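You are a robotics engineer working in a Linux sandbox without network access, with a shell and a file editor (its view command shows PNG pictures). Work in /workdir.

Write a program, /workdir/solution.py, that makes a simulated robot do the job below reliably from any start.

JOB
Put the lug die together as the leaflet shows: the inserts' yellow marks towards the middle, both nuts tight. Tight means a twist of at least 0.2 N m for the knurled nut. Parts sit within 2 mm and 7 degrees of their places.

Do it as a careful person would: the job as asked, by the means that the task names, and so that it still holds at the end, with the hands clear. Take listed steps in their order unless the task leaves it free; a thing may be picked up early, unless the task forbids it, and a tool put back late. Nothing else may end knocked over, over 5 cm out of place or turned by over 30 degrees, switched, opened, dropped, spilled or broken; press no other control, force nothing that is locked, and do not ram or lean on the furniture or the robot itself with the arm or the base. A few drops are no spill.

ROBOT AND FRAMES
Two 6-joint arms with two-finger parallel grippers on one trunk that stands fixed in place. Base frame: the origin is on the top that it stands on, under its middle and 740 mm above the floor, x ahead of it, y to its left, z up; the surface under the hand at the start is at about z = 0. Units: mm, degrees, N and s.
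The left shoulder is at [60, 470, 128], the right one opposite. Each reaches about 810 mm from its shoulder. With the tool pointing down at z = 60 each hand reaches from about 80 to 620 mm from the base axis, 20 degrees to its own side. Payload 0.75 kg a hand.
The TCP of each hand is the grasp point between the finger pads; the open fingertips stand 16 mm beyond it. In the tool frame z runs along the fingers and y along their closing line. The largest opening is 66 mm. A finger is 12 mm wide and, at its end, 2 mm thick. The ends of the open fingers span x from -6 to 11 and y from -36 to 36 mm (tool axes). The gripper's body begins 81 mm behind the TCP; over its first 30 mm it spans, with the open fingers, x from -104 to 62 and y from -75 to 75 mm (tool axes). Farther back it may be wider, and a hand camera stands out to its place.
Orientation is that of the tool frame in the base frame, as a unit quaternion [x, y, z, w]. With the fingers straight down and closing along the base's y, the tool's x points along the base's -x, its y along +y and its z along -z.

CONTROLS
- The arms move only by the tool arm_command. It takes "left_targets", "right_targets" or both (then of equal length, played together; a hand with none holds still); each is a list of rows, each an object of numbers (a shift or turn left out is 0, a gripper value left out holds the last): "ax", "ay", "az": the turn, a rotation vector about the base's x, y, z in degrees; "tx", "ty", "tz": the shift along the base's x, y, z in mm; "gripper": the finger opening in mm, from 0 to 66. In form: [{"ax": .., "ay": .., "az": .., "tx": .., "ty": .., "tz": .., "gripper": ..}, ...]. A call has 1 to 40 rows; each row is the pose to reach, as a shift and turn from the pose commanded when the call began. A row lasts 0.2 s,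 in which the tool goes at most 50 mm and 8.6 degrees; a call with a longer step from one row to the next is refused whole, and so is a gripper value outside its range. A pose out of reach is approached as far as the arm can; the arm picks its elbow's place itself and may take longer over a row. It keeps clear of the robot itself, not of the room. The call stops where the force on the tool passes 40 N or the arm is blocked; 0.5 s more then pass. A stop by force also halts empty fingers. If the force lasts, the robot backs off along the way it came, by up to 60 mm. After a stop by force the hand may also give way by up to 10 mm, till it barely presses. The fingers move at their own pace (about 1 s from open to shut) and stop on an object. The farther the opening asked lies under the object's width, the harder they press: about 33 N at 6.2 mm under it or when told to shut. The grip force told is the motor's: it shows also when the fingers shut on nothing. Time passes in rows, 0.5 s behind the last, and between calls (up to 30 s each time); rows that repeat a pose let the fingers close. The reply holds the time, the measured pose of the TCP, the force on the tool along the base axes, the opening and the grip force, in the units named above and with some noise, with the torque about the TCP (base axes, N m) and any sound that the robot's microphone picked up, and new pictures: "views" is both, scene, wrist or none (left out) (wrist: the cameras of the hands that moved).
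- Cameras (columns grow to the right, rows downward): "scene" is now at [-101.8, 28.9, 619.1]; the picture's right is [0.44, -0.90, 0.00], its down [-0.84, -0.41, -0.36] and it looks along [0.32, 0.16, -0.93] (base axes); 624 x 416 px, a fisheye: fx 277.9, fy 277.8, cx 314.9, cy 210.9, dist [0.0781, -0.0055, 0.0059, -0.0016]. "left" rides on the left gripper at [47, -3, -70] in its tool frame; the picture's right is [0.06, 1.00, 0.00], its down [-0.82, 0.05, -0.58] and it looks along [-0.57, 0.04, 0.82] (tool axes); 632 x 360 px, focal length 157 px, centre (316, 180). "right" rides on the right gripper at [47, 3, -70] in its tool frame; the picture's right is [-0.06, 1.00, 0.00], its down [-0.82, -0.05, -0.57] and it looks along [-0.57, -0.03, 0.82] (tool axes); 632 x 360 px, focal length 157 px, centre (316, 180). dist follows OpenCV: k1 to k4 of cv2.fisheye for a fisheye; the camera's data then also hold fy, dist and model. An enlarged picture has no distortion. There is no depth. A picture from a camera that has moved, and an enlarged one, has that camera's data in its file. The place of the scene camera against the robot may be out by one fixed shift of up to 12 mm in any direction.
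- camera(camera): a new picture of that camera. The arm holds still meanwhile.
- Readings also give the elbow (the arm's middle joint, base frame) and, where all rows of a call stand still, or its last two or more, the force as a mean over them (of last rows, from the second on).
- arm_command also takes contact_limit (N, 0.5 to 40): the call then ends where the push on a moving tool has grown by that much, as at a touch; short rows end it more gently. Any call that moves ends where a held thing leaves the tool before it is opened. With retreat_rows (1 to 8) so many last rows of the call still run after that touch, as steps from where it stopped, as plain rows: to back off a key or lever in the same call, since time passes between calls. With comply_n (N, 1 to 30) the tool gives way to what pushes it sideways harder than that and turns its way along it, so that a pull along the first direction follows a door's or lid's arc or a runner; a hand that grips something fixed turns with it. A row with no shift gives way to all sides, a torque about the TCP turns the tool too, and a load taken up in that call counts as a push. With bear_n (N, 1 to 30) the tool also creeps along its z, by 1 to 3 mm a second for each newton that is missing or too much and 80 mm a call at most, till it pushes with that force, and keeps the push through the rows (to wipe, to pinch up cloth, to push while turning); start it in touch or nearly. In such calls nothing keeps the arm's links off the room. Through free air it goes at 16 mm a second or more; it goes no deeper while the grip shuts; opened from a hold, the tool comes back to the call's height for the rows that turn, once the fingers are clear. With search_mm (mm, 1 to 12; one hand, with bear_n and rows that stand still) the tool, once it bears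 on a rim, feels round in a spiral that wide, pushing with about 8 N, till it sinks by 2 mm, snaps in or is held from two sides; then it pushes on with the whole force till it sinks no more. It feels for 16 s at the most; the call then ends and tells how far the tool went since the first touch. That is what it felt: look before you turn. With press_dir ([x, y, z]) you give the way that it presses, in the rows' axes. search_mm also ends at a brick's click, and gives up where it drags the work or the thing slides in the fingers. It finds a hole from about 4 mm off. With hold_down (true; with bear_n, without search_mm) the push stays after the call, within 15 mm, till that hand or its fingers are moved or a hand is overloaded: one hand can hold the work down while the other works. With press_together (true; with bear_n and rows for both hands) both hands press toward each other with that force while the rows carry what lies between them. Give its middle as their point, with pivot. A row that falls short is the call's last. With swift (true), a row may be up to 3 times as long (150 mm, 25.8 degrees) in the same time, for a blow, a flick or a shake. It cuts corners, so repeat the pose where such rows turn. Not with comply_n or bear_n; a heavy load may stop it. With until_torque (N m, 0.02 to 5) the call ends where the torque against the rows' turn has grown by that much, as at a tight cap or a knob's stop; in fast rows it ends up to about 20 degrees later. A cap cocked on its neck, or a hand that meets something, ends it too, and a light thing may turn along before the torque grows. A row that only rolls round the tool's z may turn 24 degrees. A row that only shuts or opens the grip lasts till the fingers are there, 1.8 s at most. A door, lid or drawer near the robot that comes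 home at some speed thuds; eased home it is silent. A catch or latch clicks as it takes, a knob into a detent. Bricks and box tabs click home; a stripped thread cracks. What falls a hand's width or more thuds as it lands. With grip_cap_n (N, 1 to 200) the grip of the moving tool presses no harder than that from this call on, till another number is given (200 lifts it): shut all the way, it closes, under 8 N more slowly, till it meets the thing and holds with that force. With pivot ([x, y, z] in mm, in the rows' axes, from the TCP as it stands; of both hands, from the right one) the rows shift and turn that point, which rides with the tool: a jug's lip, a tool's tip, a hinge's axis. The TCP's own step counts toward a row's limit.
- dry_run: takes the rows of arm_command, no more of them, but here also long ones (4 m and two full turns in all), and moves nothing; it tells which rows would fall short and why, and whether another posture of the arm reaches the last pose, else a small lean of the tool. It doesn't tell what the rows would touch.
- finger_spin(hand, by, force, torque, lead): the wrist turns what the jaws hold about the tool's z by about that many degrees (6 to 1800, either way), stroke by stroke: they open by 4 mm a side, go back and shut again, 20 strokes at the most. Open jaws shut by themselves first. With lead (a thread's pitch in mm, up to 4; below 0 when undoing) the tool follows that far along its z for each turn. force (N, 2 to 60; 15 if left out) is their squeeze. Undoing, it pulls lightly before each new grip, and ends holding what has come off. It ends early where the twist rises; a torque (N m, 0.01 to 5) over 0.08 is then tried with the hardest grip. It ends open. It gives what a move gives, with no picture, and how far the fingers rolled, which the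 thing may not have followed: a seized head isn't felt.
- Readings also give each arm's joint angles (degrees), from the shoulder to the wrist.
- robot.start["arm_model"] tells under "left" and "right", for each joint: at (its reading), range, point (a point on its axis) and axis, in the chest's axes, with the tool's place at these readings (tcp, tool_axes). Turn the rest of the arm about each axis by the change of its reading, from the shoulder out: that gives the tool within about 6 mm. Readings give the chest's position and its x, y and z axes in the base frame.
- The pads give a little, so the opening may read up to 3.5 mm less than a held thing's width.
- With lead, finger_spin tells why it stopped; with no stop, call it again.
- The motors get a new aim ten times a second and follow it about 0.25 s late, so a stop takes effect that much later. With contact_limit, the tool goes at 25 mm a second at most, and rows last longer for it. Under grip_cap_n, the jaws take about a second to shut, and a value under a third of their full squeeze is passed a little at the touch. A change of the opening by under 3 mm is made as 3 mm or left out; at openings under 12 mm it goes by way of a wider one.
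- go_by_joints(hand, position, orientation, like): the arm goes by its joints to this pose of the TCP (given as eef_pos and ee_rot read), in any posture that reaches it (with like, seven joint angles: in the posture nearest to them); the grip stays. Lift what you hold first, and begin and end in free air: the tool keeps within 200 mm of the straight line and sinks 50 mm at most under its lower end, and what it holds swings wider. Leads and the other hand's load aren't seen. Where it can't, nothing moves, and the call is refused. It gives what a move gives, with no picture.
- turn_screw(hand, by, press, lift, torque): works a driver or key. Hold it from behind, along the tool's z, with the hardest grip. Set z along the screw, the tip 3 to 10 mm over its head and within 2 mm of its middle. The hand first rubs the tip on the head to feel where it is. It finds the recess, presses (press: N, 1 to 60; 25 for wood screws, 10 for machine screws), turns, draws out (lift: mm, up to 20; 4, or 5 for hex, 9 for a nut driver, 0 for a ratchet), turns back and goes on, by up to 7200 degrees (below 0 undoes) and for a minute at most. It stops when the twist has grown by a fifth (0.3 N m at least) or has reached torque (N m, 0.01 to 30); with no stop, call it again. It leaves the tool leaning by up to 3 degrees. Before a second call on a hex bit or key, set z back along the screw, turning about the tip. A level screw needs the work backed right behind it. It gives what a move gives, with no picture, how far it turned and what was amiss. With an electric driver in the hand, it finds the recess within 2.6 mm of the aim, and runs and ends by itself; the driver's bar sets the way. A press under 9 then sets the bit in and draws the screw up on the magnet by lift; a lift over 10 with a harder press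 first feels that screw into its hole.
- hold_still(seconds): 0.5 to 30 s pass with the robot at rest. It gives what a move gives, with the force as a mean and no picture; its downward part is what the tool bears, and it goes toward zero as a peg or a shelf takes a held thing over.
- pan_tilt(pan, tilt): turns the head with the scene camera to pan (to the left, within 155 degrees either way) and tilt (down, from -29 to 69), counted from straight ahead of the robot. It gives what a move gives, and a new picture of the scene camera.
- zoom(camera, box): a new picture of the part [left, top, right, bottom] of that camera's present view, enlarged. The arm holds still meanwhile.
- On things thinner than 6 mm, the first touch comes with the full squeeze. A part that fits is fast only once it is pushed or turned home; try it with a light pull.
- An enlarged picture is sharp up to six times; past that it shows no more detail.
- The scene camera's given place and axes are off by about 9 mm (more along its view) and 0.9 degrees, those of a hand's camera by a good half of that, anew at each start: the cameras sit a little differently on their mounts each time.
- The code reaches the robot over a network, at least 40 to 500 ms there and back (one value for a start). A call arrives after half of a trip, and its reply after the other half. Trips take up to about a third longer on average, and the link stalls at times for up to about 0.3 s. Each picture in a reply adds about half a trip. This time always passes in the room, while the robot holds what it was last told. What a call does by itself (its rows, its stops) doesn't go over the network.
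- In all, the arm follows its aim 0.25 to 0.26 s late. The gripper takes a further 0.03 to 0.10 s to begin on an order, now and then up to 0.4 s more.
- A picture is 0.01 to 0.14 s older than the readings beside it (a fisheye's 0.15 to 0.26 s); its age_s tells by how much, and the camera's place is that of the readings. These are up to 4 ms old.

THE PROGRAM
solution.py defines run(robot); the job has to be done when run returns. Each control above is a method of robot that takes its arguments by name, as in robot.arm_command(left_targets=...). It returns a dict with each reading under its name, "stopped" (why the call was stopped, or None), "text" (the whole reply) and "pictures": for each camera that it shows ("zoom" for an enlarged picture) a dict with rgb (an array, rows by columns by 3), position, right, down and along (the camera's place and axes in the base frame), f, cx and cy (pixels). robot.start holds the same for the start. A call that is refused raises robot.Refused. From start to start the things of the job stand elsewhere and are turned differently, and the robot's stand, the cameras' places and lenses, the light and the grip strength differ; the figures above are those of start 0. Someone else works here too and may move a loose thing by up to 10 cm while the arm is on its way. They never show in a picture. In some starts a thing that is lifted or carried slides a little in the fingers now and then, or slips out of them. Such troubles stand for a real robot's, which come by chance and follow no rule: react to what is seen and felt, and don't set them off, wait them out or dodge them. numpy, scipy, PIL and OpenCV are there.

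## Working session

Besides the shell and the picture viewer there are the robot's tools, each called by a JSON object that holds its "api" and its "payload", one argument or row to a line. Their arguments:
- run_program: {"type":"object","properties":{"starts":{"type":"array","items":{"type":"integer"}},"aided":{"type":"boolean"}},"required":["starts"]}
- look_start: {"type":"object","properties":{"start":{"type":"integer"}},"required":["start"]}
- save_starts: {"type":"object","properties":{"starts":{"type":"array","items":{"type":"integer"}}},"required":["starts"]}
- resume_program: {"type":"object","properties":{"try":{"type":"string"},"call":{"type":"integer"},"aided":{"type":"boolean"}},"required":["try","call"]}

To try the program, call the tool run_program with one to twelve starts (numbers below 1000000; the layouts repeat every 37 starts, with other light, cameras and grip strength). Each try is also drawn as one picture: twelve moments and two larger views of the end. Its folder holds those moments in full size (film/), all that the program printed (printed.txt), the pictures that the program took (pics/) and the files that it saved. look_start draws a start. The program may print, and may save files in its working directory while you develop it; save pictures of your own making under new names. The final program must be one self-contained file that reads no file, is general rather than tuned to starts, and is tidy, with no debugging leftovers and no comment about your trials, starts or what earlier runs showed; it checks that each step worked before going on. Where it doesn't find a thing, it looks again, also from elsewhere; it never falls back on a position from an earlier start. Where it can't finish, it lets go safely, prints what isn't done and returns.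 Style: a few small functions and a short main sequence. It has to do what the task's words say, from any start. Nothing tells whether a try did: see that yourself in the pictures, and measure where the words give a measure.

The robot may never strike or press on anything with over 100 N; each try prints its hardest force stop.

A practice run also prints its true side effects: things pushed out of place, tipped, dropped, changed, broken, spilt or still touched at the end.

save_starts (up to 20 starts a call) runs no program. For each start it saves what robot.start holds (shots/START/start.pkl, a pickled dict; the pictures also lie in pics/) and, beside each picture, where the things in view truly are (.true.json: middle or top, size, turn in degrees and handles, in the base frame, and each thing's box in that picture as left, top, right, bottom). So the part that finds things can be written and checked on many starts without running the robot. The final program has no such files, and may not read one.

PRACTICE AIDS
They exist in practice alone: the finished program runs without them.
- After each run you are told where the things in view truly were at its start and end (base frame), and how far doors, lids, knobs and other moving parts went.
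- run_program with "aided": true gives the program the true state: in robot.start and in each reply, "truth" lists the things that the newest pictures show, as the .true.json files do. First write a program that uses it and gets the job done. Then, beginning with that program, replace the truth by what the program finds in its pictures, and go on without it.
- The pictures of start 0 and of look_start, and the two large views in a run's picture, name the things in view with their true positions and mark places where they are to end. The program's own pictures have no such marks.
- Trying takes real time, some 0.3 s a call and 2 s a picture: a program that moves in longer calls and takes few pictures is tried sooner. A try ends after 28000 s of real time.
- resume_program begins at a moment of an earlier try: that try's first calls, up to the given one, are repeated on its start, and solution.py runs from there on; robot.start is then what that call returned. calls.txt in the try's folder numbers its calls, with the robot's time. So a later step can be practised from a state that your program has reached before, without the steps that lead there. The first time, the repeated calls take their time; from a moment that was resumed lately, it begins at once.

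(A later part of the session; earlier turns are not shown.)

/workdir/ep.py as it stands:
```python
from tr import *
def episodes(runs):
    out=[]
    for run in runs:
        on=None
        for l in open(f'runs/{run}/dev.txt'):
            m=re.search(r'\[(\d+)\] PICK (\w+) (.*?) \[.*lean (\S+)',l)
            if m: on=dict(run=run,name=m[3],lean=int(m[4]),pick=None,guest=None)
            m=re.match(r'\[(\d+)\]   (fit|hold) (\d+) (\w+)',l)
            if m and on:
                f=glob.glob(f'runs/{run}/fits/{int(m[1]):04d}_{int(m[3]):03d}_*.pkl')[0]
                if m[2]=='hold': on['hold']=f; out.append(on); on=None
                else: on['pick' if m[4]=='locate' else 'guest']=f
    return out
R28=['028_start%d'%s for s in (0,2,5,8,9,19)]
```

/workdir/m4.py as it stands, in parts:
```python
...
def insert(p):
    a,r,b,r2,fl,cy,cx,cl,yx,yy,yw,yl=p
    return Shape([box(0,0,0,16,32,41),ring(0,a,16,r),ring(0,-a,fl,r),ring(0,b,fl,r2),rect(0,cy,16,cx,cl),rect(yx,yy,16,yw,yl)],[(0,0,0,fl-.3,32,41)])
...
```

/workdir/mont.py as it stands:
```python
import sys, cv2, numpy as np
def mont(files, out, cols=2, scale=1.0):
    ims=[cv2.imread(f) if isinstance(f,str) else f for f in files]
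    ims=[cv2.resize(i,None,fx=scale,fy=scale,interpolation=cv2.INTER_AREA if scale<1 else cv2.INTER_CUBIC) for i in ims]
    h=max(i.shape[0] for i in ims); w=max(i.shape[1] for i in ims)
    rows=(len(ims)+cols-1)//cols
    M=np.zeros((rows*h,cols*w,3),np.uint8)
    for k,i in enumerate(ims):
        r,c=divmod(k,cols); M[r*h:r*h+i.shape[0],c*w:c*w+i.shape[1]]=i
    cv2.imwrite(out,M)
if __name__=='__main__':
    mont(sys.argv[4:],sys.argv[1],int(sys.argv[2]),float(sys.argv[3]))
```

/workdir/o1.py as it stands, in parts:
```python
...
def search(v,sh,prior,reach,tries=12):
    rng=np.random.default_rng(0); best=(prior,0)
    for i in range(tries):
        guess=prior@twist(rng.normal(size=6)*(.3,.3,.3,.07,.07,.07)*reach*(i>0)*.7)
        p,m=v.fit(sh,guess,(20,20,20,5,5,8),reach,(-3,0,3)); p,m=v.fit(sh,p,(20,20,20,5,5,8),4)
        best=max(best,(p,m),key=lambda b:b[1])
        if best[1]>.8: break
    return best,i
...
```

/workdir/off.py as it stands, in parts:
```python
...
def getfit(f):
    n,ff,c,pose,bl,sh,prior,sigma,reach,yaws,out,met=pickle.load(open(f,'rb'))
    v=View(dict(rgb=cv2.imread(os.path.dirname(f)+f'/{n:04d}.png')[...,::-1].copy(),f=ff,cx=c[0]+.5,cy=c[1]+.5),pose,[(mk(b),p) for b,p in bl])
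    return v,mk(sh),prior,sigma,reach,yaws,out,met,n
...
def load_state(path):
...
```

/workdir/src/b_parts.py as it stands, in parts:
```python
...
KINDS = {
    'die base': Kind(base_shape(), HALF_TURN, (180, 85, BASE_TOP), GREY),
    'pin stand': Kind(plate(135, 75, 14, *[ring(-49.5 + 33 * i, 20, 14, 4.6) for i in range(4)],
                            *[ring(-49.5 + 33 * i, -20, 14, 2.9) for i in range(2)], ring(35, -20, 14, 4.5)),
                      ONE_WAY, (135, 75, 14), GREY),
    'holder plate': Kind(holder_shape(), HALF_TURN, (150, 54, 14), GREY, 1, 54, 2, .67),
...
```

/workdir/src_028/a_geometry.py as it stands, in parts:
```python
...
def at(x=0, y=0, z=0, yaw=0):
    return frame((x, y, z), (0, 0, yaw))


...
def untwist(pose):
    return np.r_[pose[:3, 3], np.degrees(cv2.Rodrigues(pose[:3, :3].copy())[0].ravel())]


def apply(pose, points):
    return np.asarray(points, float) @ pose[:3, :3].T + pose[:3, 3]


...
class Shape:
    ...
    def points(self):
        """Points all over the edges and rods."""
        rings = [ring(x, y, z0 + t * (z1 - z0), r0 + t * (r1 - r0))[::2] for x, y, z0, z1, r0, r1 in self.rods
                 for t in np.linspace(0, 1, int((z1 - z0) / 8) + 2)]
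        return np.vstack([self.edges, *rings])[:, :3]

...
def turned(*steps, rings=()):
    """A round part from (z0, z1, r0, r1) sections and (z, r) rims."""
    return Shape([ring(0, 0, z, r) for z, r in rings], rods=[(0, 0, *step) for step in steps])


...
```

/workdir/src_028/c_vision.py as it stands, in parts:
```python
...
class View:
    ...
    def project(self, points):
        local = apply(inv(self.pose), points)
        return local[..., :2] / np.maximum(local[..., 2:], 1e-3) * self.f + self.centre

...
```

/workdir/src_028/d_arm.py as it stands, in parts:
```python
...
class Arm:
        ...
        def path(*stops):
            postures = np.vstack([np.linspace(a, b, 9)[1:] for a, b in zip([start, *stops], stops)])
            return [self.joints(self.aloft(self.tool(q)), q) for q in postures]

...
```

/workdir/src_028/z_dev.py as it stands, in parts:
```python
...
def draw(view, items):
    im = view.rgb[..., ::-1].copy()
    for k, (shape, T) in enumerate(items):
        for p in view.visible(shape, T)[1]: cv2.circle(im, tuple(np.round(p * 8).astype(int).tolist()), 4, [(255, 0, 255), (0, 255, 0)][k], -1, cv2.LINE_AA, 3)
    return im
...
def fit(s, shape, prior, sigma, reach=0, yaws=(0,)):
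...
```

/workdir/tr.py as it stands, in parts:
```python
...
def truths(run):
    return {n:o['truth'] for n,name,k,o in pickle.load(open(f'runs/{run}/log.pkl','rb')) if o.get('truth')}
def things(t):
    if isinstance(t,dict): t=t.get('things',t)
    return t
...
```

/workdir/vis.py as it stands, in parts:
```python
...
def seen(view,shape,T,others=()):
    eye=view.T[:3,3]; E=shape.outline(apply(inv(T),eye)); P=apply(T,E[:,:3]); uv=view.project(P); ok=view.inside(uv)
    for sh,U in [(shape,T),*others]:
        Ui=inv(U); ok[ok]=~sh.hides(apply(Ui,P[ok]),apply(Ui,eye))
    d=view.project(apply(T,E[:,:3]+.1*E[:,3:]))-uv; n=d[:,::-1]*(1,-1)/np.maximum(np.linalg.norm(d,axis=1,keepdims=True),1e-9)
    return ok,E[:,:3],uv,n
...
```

View /workdir/v/k1.png

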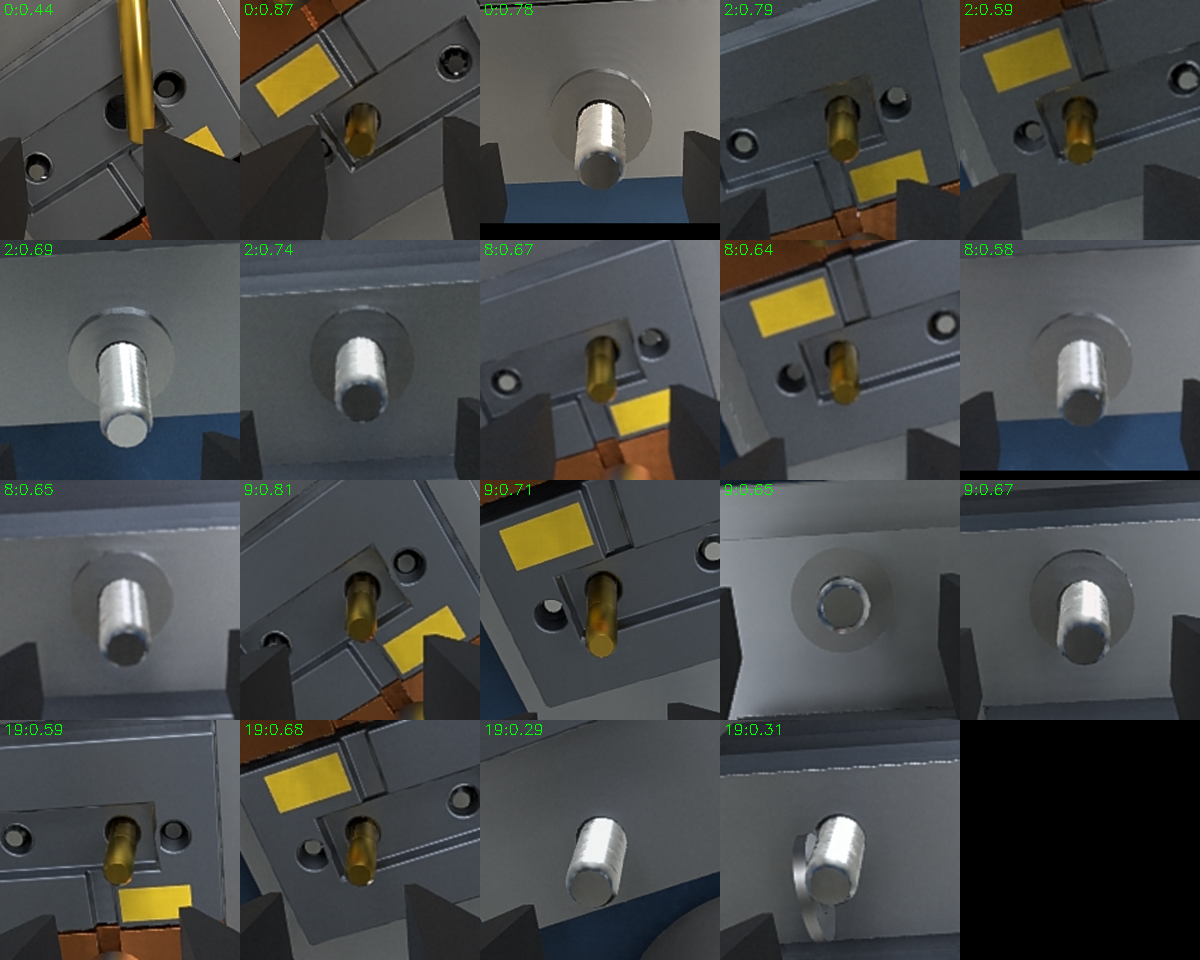

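```bash
cd /workdir && sed -e 's/^            if d: out.*/            if d and re.search("pin|cone",seat.name): print(run[9:],n,seat.name,np.mean(d,0),"tilt",me and me[0]["tilt"],"h",m[3].split()[2], l[l.index("gate"):].strip()[-40:])/' bias.py > bias2.py && python3 bias2.py 028_start0 028_start8 028_start2 028_start9 | cut -c1-150
```

```text
0 371 ejector pin [-0.39  0.68  0.01  0.92 -0.48] tilt 1 h 1.94 gate 0.5@1.9 0.7@1.2 1.1@-0.7
0 409 ejector pin [-0.02 -0.31 -0.09  0.62 -0.65] tilt 1 h 1.39 0.8@1.8 0.3@1.3 0.4@0.5 0.4@0.1 0.3@-0.4
0 444 ejector pin [ 0.16 -0.12  0.06  0.24 -0.78] tilt 1 h 1.92 gate 0.3@1.0 0.1@0.0 0.3@-0.4 0.4@-1.8
0 482 ejector pin [-1.02  0.07 -0.93  0.71 -0.76] tilt 1 h 1.96 5@0.7 0.6@0.3 0.2@-0.3 0.1@-0.7 0.2@-1.4
0 823 sprue cone [ 0.05 -0.57  0.18  1.05 -0.12] tilt 1 h 0.74 4@1.7 0.1@0.2 0.1@-0.2 0.3@-0.3 0.4@-1.8
0 855 core pin [ 0.32 -0.1  -4.51 -0.65 -3.33] tilt 16 h 5.57 gate 2.4@-0.6
0 879 core pin [-0.17  1.12 -3.72  0.04  0.23] tilt 3 h 4.36 gate 0.5@1.4 0.3@-0.5 0.2@-0.9 0.1@-1.4
0 900 core pin [-0.38  0.99 -2.77  0.16 -0.12] tilt 2 h 4.1 gate 0.9@1.0 0.8@0.1 0.8@-1.0
0 923 core pin [-0.14  0.2  -2.61  0.55 -0.22] tilt 2 h 3.75 gate 0.3@2.1 0.3@0.7 0.1@-0.8 0.2@-1.5
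0 944 core pin [-0.98  0.72 -3.03  0.41 -0.12] tilt 2 h 12.64 gate
0 991 core pin [ 0.84  0.3  -2.12  1.28 -3.2 ] tilt 8 h 10.31  0.8@1.8 0.7@1.3 0.9@1.3 0.8@1.3 0.9@1.3
0 1012 core pin [ 0.08  0.51 -1.71 -1.53  0.02] tilt 5 h 12.98 gate
8 343 ejector pin [ 0.12  0.63 -0.55 -0.62 -1.32] tilt 2 h 2.03 .4@1.6 0.6@0.9 0.3@0.5 0.4@-1.1 0.3@-1.9
8 376 ejector pin [-0.53 -0.02  0.52 -0.39 -0.65] tilt 1 h 7.5  1.2@1.3 1.4@0.8 1.5@0.5 1.6@0.5 1.6@0.5
8 396 ejector pin [ 0.91  0.11  1.08 -0.44 -1.2 ] tilt 2 h 7.22  0.3@1.1 0.3@0.3 0.1@0.2 0.3@0.1 0.4@0.2
8 415 ejector pin [ 0.65  1.41  1.08 -0.17 -0.23] tilt 2 h 7.24  0.9@1.0 1.1@0.3 1.2@0.2 1.3@0.3 1.3@0.2
8 436 ejector pin [ 0.58  0.43  1.52 -0.68 -0.36] tilt 2 h 7.16  0.3@0.7 0.1@0.2 0.1@0.2 0.2@0.2 0.5@0.2
8 456 ejector pin [ 0.63  0.03  1.66 -0.85 -0.05] tilt 2 h 6.94 .8@0.4 0.7@0.2 0.7@0.1 0.7@-0.1 0.9@-0.1
8 496 ejector pin [ 0.29  0.25  0.44 -0.13 -0.6 ] tilt 1 h 1.27 @0.5 0.2@-0.2 0.4@-0.6 0.4@-1.3 0.5@-1.9
8 534 ejector pin [ 0.24  0.37  0.06 -0.3  -1.96] tilt 1 h 1.13 6@1.8 0.6@1.4 0.7@-0.2 0.5@-0.7 0.6@-1.8
8 960 sprue cone [ 1.86  0.8   1.22 -0.71  0.03] tilt 1 h 10.56  0.4@0.9 0.5@0.7 0.5@0.6 0.4@0.6 0.3@0.6
8 995 core pin [-0.85 -0.09 -0.09 -0.62  0.19] tilt 0 h 10.7  0.5@1.7 0.5@1.7 0.5@1.7 0.4@1.7 0.9@1.7
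8 1013 core pin [ 0.08 -1.09  0.2  -0.08  0.13] tilt 1 h 10.95 gate 0.7@2.2 1.1@2.0
8 1033 core pin [-0.9  -0.11  0.24  0.32 -0.06] tilt 0 h 9.39  1.2@0.5 1.2@0.5 1.0@0.5 0.9@0.5 0.8@0.4
8 1068 core pin [ 1.27 -0.17  2.28 -0.18 -1.14] tilt 1 h 1.5 -0.4 0.3@-0.8 0.1@-1.0 0.5@-1.3 0.7@-2.2
2 309 ejector pin [ 0.51  0.67  0.46  0.1  -0.57] tilt 1 h 0.57 gate 0.7@0.7 0.6@0.1 0.2@-1.1
2 348 ejector pin [-0.08 -0.17  0.01  0.65 -0.93] tilt 0 h 1.36 @1.7 0.3@-0.5 0.3@-1.3 0.2@-1.7 0.6@-1.8
2 385 ejector pin [ 0.21 -0.63  0.25  0.05 -0.49] tilt 1 h 1.39 0.6@2.1 0.3@1.9 0.4@1.0 0.8@0.2 0.7@-2.1
2 423 ejector pin [-0.46 -0.62 -0.43  0.19 -0.65] tilt 1 h 1.18 .3@1.2 0.6@0.8 0.5@0.6 0.7@-1.4 0.5@-2.1
2 753 sprue cone [ 0.17 -0.63  0.57  0.29 -0.15] tilt 1 h 1.42 3@1.0 0.0@0.5 0.4@-0.1 0.3@-0.6 0.5@-1.2
2 785 core pin [ 0.53  0.23  2.05 -0.02 -1.63] tilt 1 h 9.44  0.9@1.0 1.0@0.8 1.0@0.7 0.7@0.5 0.7@0.4
2 822 core pin [ 1.68 -0.43  2.68  0.12 -1.29] tilt 1 h 10.37  0.7@1.9 0.8@1.8 0.5@1.7 0.6@1.5 1.0@1.4
2 846 core pin [ 1.58 -0.4   2.06  0.23  0.21] tilt 2 h 1.54 gate 0.6@1.2 0.7@-1.1 0.7@-1.4 0.5@-1.4
9 391 ejector pin [ 0.74 -0.62  0.92  0.24 -0.88] tilt 1 h 6.2 @0.2 0.6@-0.1 0.2@-0.4 0.2@-0.6 0.2@-0.8
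9 433 ejector pin [ 0.28  0.32 -0.01  0.19  0.09] tilt 1 h 2.43 0.6@1.3 0.1@0.8 1.0@0.4 0.8@0.2 0.7@-1.5
9 472 ejector pin [ 0.32 -0.55  0.37 -0.59 -0.45] tilt 1 h 1.55 3@0.5 0.2@0.2 0.3@-0.2 0.4@-0.5 0.3@-2.1
9 513 ejector pin [ 0.73  0.06 -0.02  0.33 -0.69] tilt 1 h 1.71 2@0.5 0.2@0.2 0.3@-0.4 0.2@-1.1 0.2@-1.7
9 787 sprue cone [ 1.52  0.93  0.61  0.22 -0.1 ] tilt 1 h 10.62  1.1@0.9 1.3@0.8 0.8@0.7 0.6@0.6 0.3@0.6
9 811 sprue cone [ 1.13  0.43  0.1  -0.14  0.02] tilt 1 h 2.02 .4@1.4 0.4@0.4 0.2@0.1 0.0@-0.5 0.3@-0.9
9 849 core pin [ 0.22  0.92  0.28 -0.09 -0.78] tilt 1 h 1.76 4@1.6 0.6@1.1 0.8@-0.8 0.5@-1.6 0.4@-1.8
9 886 core pin [-0.02 -0.54  0.83  0.36 -0.83] tilt 1 h 1.37 .6@0.5 0.6@0.2 0.3@0.0 0.4@-1.9 0.7@-2.0
```

```bash
cd /workdir && cat > k2.py <<'E'
from ep import *
ims=[]
for e in episodes(R28):
    if re.search(sys.argv[1],e['name']):
        v,sh,prior,sigma,_,_,out,met,n=getfit(e['hold']); sh=KINDS[e['name']].shape
        p=v.project(apply(prior,sh.points())); c=p.mean(0).astype(int); r=int(max(np.ptp(p,axis=0))*.5+35)
        im=draw(v,[(sh,prior)],1) if len(sys.argv)>2 else v.rgb[...,::-1]
        im=cv2.copyMakeBorder(im,r,r,r,r,0)[c[1]:c[1]+2*r,c[0]+r//2:c[0]+r+r//2]; im=cv2.resize(im,(150,300),interpolation=cv2.INTER_CUBIC)
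        cv2.putText(im,f"{e['run'][9:]}:{n} {e['lean']}",(3,14),0,.5,(0,255,0)); ims.append(im)
while len(ims)%10: ims.append(0*ims[0])
cv2.imwrite('v/k1.png',np.vstack([np.hstack(ims[i:i+10]) for i in range(0,len(ims),10)]))
E
python3 k2.py core; cp v/k1.png v/k0.png; python3 k2.py core d; python3 -c "
import cv2,numpy as np
cv2.imwrite('v/k1.png',np.vstack([cv2.imread('v/k0.png'),cv2.imread('v/k1.png')]))"
```

```text
(no output)
```

View /workdir/v/k1.png

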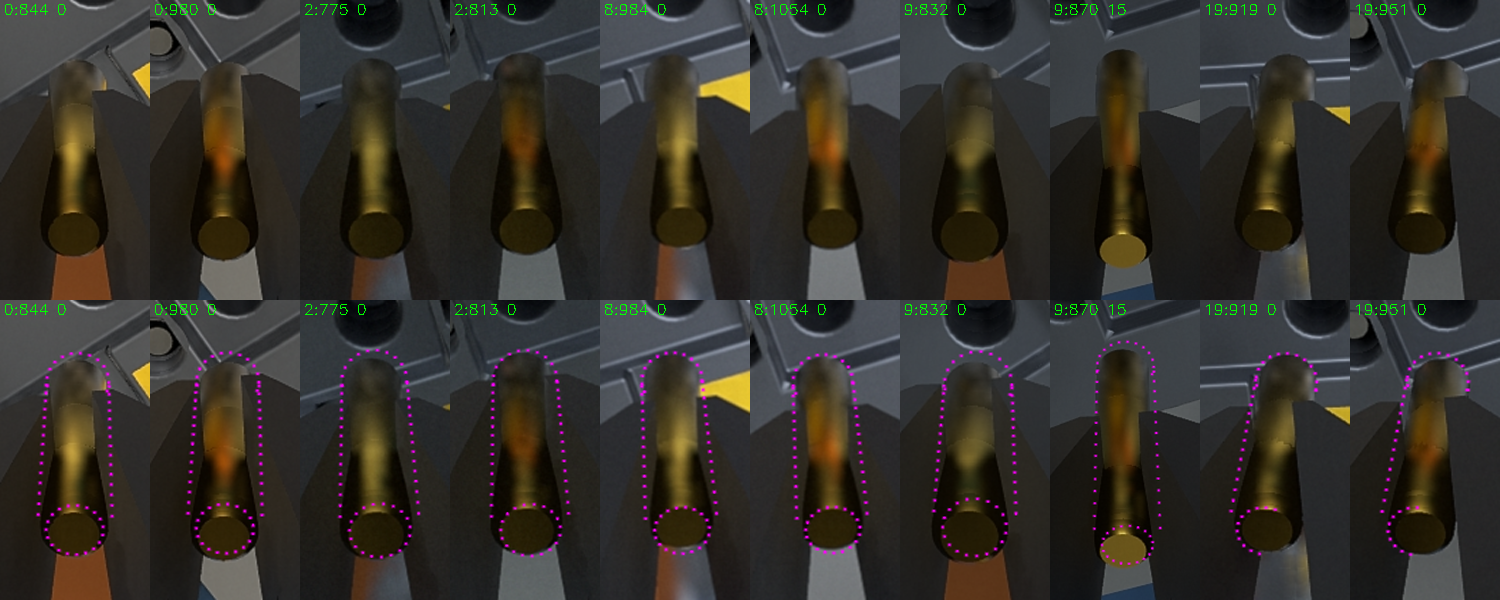

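```bash
cd /workdir && cat > /tmp/t.py <<'E'
import sys; sys.path.insert(0,'/workdir')
from tr import *
T=truths('028_start2'); seen={}
for n in sorted(T):
    for t in things(T[n]): seen[t['name']]=t
for k,t in seen.items(): print({a:b for a,b in t.items() if a not in('box','boxes')})
E
python3 /tmp/t.py | cut -c1-260
cat > k3.py <<'E'
from ep import *
def show(name,shape,hyp,label):
    out=[]
    for e in episodes(R28):
        if e['name']==name:
            v,sh,prior,sigma,_,_,o,met,n=getfit(e['hold']); fits=[]
            for slide in hyp:
                pose,m=v.fit(shape,prior@at(z=-slide),(1,.7,1,.3,2,.4) if slide else (1,.7,.4,.3,1,.4)); fits.append((m,untwist(inv(prior)@pose)))
            b=max(fits,key=lambda f:f[0]); out.append('%.2f(%.1f %.1f %.1f %.0f)/%.2f(%.1f %.1f)'%(fits[0][0],*fits[0][1][[0,1,2,4]],b[0],*b[1][[0,2]]))
    print(label,' '.join(out))
for r,d in ((2.5,1.9),(2.3,1.75),(2.3,1.6)):
    show('core pin',turned((1,23,r,r),rings=[(24,d),(.8,r)]),(0,2,4,6),(r,d))
    show('core pin',turned((20,23,r,r),(1,5,r,r),rings=[(24,d),(.8,r)]),(0,2,4,6),(r,d,'ends'))
E
python3 k3.py
```

```text
{'name': 'die base', 'centre': [229.0, -40.0, 43.0], 'size': [180.0, 85.0, 86.0], 'yaw': -90.0, 'tilt': 0, 'foot_top_z': [0.0, 86.0]}
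{'name': 'spacer rail', 'centre': [229.0, 23.0, 35.0], 'size': [22.0, 56.0, 34.0], 'yaw': 90.0, 'tilt': 0, 'foot_top_z': [18.0, 52.0]}
{'name': 'ejector plate', 'centre': [229.0, -41.0, 23.0], 'size': [100.0, 50.0, 10.0], 'yaw': 90.0, 'tilt': 0, 'foot_top_z': [18.0, 28.0]}
{'name': 'ejector pin', 'centre': [242.0, -67.0, 47.0], 'size': [8.0, 8.0, 51.0], 'yaw': -120.0, 'tilt': 0, 'foot_top_z': [21.0, 72.0]}
{'name': 'return spring', 'centre': [229.0, 1.0, 40.0], 'size': [12.0, 12.0, 23.0], 'yaw': 48.0, 'tilt': 0, 'foot_top_z': [28.0, 51.0]}
{'name': 'holder plate', 'centre': [229.0, -40.0, 59.0], 'size': [150.0, 54.0, 14.0], 'yaw': 90.0, 'tilt': 0, 'foot_top_z': [52.0, 66.0]}
{'name': 'runner block', 'centre': [229.0, -41.0, 67.0], 'size': [20.0, 41.0, 16.0], 'yaw': 89.0, 'tilt': 0, 'foot_top_z': [59.0, 75.0]}
{'name': 'cavity insert', 'centre': [230.0, -14.0, 67.0], 'size': [32.0, 41.0, 16.0], 'yaw': -90.0, 'tilt': 0, 'foot_top_z': [59.0, 75.0]}
{'name': 'sprue cone', 'centre': [229.0, -41.0, 80.0], 'size': [12.0, 12.0, 30.0], 'yaw': -6.0, 'tilt': 0, 'foot_top_z': [65.0, 95.0]}
{'name': 'washer', 'centre': [230.0, 23.0, 67.0], 'size': [18.0, 17.0, 2.0], 'yaw': -116.0, 'tilt': 0, 'foot_top_z': [66.0, 68.0]}
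{'name': 'core pin', 'centre': [225.0, -67.0, 75.0], 'size': [5.0, 5.0, 24.0], 'yaw': -90.0, 'tilt': 0, 'foot_top_z': [63.0, 87.0]}
(2.5, 1.9) 0.49(0.6 0.0 -0.1 -0)/0.55(1.4 -2.0) 0.48(0.8 0.2 -0.0 -0)/0.53(-0.8 -4.3) 0.60(0.7 -0.4 -0.1 -0)/0.71(1.6 -2.4) 0.50(0.3 -0.3 -0.1 0)/0.63(1.3 -2.5) 0.60(-0.2 -0.5 -0.1 -0)/0.63(0.6 -1.8) 0.43(0.3 -0.0 -0.1 -0)/0.56(1.1 -1.9) 0.51(0.8 -0.2 -0.1 -0)/0.56(1.4 -1.9) 0.59(0.8 -0.2 -0.1 -0)/0.59(0.8 -0.1) 0.77(0.2 0.3 -0.0 -0)/0.77(0.2 -0.0) 0.82(0.6 0.4 -0.0 -0)/0.82(0.6 -0.0)
(2.5, 1.9, 'ends') 0.65(0.6 0.0 -0.1 -0)/0.73(1.3 -1.9) 0.64(0.8 0.2 0.0 -0)/0.69(1.5 -1.6) 0.71(0.7 -0.1 -0.1 -0)/0.88(1.6 -2.2) 0.69(0.3 -0.2 -0.1 0)/0.79(1.1 -2.3) 0.77(-0.2 -0.3 -0.1 -0)/0.77(0.6 -2.0) 0.67(0.3 0.1 -0.1 -0)/0.85(1.1 -1.9) 0.65(0.8 -0.2 -0.0 0)/0.80(1.5 -2.0) 0.83(0.8 -0.3 -0.1 -0)/0.83(0.8 -0.1) 0.77(0.2 0.2 -0.1 -0)/0.84(1.0 -1.9) 0.83(0.6 0.3 -0.0 -0)/0.83(0.6 -0.0)
(2.3, 1.75) 0.59(0.4 0.0 -0.1 0)/0.63(1.1 -1.7) 0.61(0.6 0.0 0.0 0)/0.61(0.6 0.0) 0.73(0.5 -0.3 -0.1 -0)/0.76(1.1 -1.8) 0.68(0.1 -0.3 -0.1 0)/0.69(0.7 -1.8) 0.57(-0.0 -0.1 -0.1 -0)/0.60(0.8 -1.9) 0.62(0.1 -0.0 -0.1 -0)/0.64(0.9 -1.8) 0.63(0.6 -0.3 -0.1 0)/0.64(1.1 -1.6) 0.69(0.6 -0.3 -0.0 0)/0.69(0.6 -0.0) 0.89(-0.1 0.2 -0.1 0)/0.89(-0.1 -0.1) 0.92(0.3 0.3 -0.0 -0)/0.92(0.3 -0.0)
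(2.3, 1.75, 'ends') 0.79(0.4 -0.0 -0.0 0)/0.79(0.4 -0.0) 0.81(0.6 -0.0 0.0 0)/0.81(0.6 0.0) 0.92(0.4 -0.3 -0.0 -0)/0.93(1.1 -1.6) 0.88(0.0 -0.3 -0.0 0)/0.88(0.0 -0.0) 0.84(-0.0 -0.0 -0.1 -0)/0.88(0.8 -1.8) 0.90(0.1 -0.0 -0.1 -0)/0.92(0.8 -1.7) 0.81(0.5 -0.3 -0.0 0)/0.83(1.0 -1.4) 0.94(0.5 -0.3 0.0 0)/0.94(0.5 0.0) 0.97(-0.1 0.1 -0.1 0)/0.97(-0.1 -0.1) 0.96(0.3 0.2 -0.0 -0)/0.96(0.3 -0.0)
(2.3, 1.6) 0.60(0.4 0.0 0.0 -0)/0.62(1.0 -1.4) 0.60(0.6 0.0 0.1 0)/0.60(0.6 0.1) 0.73(0.4 -0.3 0.0 -0)/0.75(1.0 -1.3) 0.69(0.1 -0.3 0.0 0)/0.70(0.6 -1.4) 0.58(-0.0 -0.1 -0.0 -0)/0.61(0.7 -1.6) 0.62(0.0 -0.0 -0.0 -0)/0.64(0.8 -1.6) 0.61(0.5 -0.3 0.1 0)/0.62(1.0 -1.2) 0.69(0.5 -0.3 0.1 -0)/0.69(0.5 0.1) 0.89(-0.1 0.2 -0.0 0)/0.89(0.6 -1.5) 0.86(0.3 0.2 -0.0 -0)/0.86(1.0 -1.5)
(2.3, 1.6, 'ends') 0.77(0.3 -0.0 0.1 -0)/0.77(0.3 0.1) 0.80(0.6 -0.0 0.1 0)/0.80(0.6 0.1) 0.93(0.4 -0.3 0.1 -0)/0.93(0.4 0.1) 0.88(0.0 -0.3 0.1 0)/0.88(0.0 0.1) 0.84(-0.0 -0.0 -0.0 -0)/0.84(-0.0 -0.0) 0.90(0.0 0.0 0.0 -0)/0.93(0.7 -1.4) 0.78(0.5 -0.3 0.1 0)/0.80(0.9 -0.9) 0.94(0.5 -0.3 0.1 -0)/0.94(0.5 0.1) 0.97(-0.1 0.1 -0.0 -0)/0.97(-0.1 -0.0) 0.96(0.3 0.2 -0.0 -0)/0.96(0.3 -0.0)
```

```bash
cd /workdir && cat x5.py; cut -c1-200 runs/030_start5/dev.txt | tail -22; python3 -c "
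from off import *
c=load_state('runs/028_start5/state09.pkl')[0]; print(c.arms[1].limits.T)"
```

```text
def experiment(R):
    now = R.start; cell, seats, k = restore('/workdir/runs/028_start5/state09.pkl'); arm = cell.arms[1]; arm.read(now)
    def go(tag, dq, n):
        a = arm.aim; dq = np.array(dq, float)
        rows = [between(arm.links(a)[-1], arm.links(a + dq * s)[-1]) for s in [*np.linspace(0, 1, n + 1)[1:], 1]]
        o = R.arm_command(**{arm.side + '_targets': [dict(zip(ROW, r.tolist())) for r in rows]}); arm.read(o)
        arm.aim = arm.q if o['stopped'] else a + dq
        F = np.array(o[arm.side + '_wrist_force']); s = arm.stretch(arm.tool())
        P(tag, 'st %.0f z %.0f' % (norm(s), arm.tool()[2, 3]), 'F', F, 'q', arm.q[[1, 2, 4]], 'lag', (arm.aim - arm.q)[[1, 2, 4]], (o['stopped'] or '')[:60])
    for _ in range(2): go('j2-', [0, 0, -12, 0, 12, 0], 6)
    go('j1-', [0, -3, 0, 0, 0, 0], 3)
    for _ in range(9): go('tuck', [0, 0, 0, 0, 7, 0], 3)
    for _ in range(3): go('j1-', [0, -2, 0, 0, 0, 0], 2)
[665] j2- st 529 z 57 F [ -8.7 -11.4  -7.7] q [38.57 69.16 50.27] lag [-2.38 -2.41  0.49] 
[666] j2- st 557 z 116 F [ -7.8 -10.6 -10.5] q [38.78 57.45 62.39] lag [-2.59 -2.7   0.38] 
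[667] j1- st 557 z 118 F [ 11.9  13.2 -11. ] q [38.74 57.31 62.22] lag [-5.56 -2.56  0.54] 
[668] tuck st 557 z 111 F [  9.8  11.2 -10.6] q [38.64 57.35 69.26] lag [-5.45 -2.6   0.51] 
[669] tuck st 557 z 108 F [  9.5  10.4 -11.2] q [38.63 57.18 76.09] lag [-5.44 -2.43  0.68] 
[670] tuck st 557 z 106 F [17.4 21.3 -8.1] q [38.41 57.44 82.4 ] lag [-5.23 -2.69  1.37] 
[671] tuck st 557 z 107 F [15.5 17.9 -8.3] q [38.41 57.4  89.3 ] lag [-5.23 -2.65  1.47] 
[672] tuck st 557 z 118 F [  2.2   2.5 -11.7] q [37.48 57.32 96.72] lag [-4.3  -2.57  1.04] 
[673] tuck st 557 z 126 F [  2.5   2.4 -11.5] q [ 37.34  57.29 103.72] lag [-4.15 -2.54  1.04] 
[674] tuck st 557 z 134 F [ 4.1  4.6 -9.6] q [ 37.22  57.33 110.23] lag [-4.03 -2.58  1.54] 
[675] tuck st 557 z 144 F [10.3 12.6 -7.3] q [ 37.11  57.27 116.9 ] lag [-3.92 -2.52  1.87] 
[676] tuck st 557 z 157 F [10.6 12.7 -7.6] q [ 36.99  57.42 123.76] lag [-3.8  -2.67  2.  ] 
[677] j1- st 556 z 172 F [12.5 15.  -4.9] q [ 34.76  57.76 123.69] lag [-3.58 -3.01  2.07] 
[678] j1- st 556 z 186 F [10.3 11.8 -4.7] q [ 32.72  57.95 123.83] lag [-3.53 -3.2   1.94] 
[679] j1- st 556 z 199 F [ 6.2  7.1 -8.6] q [ 30.84  58.04 123.92] lag [-3.66 -3.29  1.85] 
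[[-175. -104.    2. -175. -105. -175.]
 [ 175.   70.  178.  175.  126.  175.]]
```

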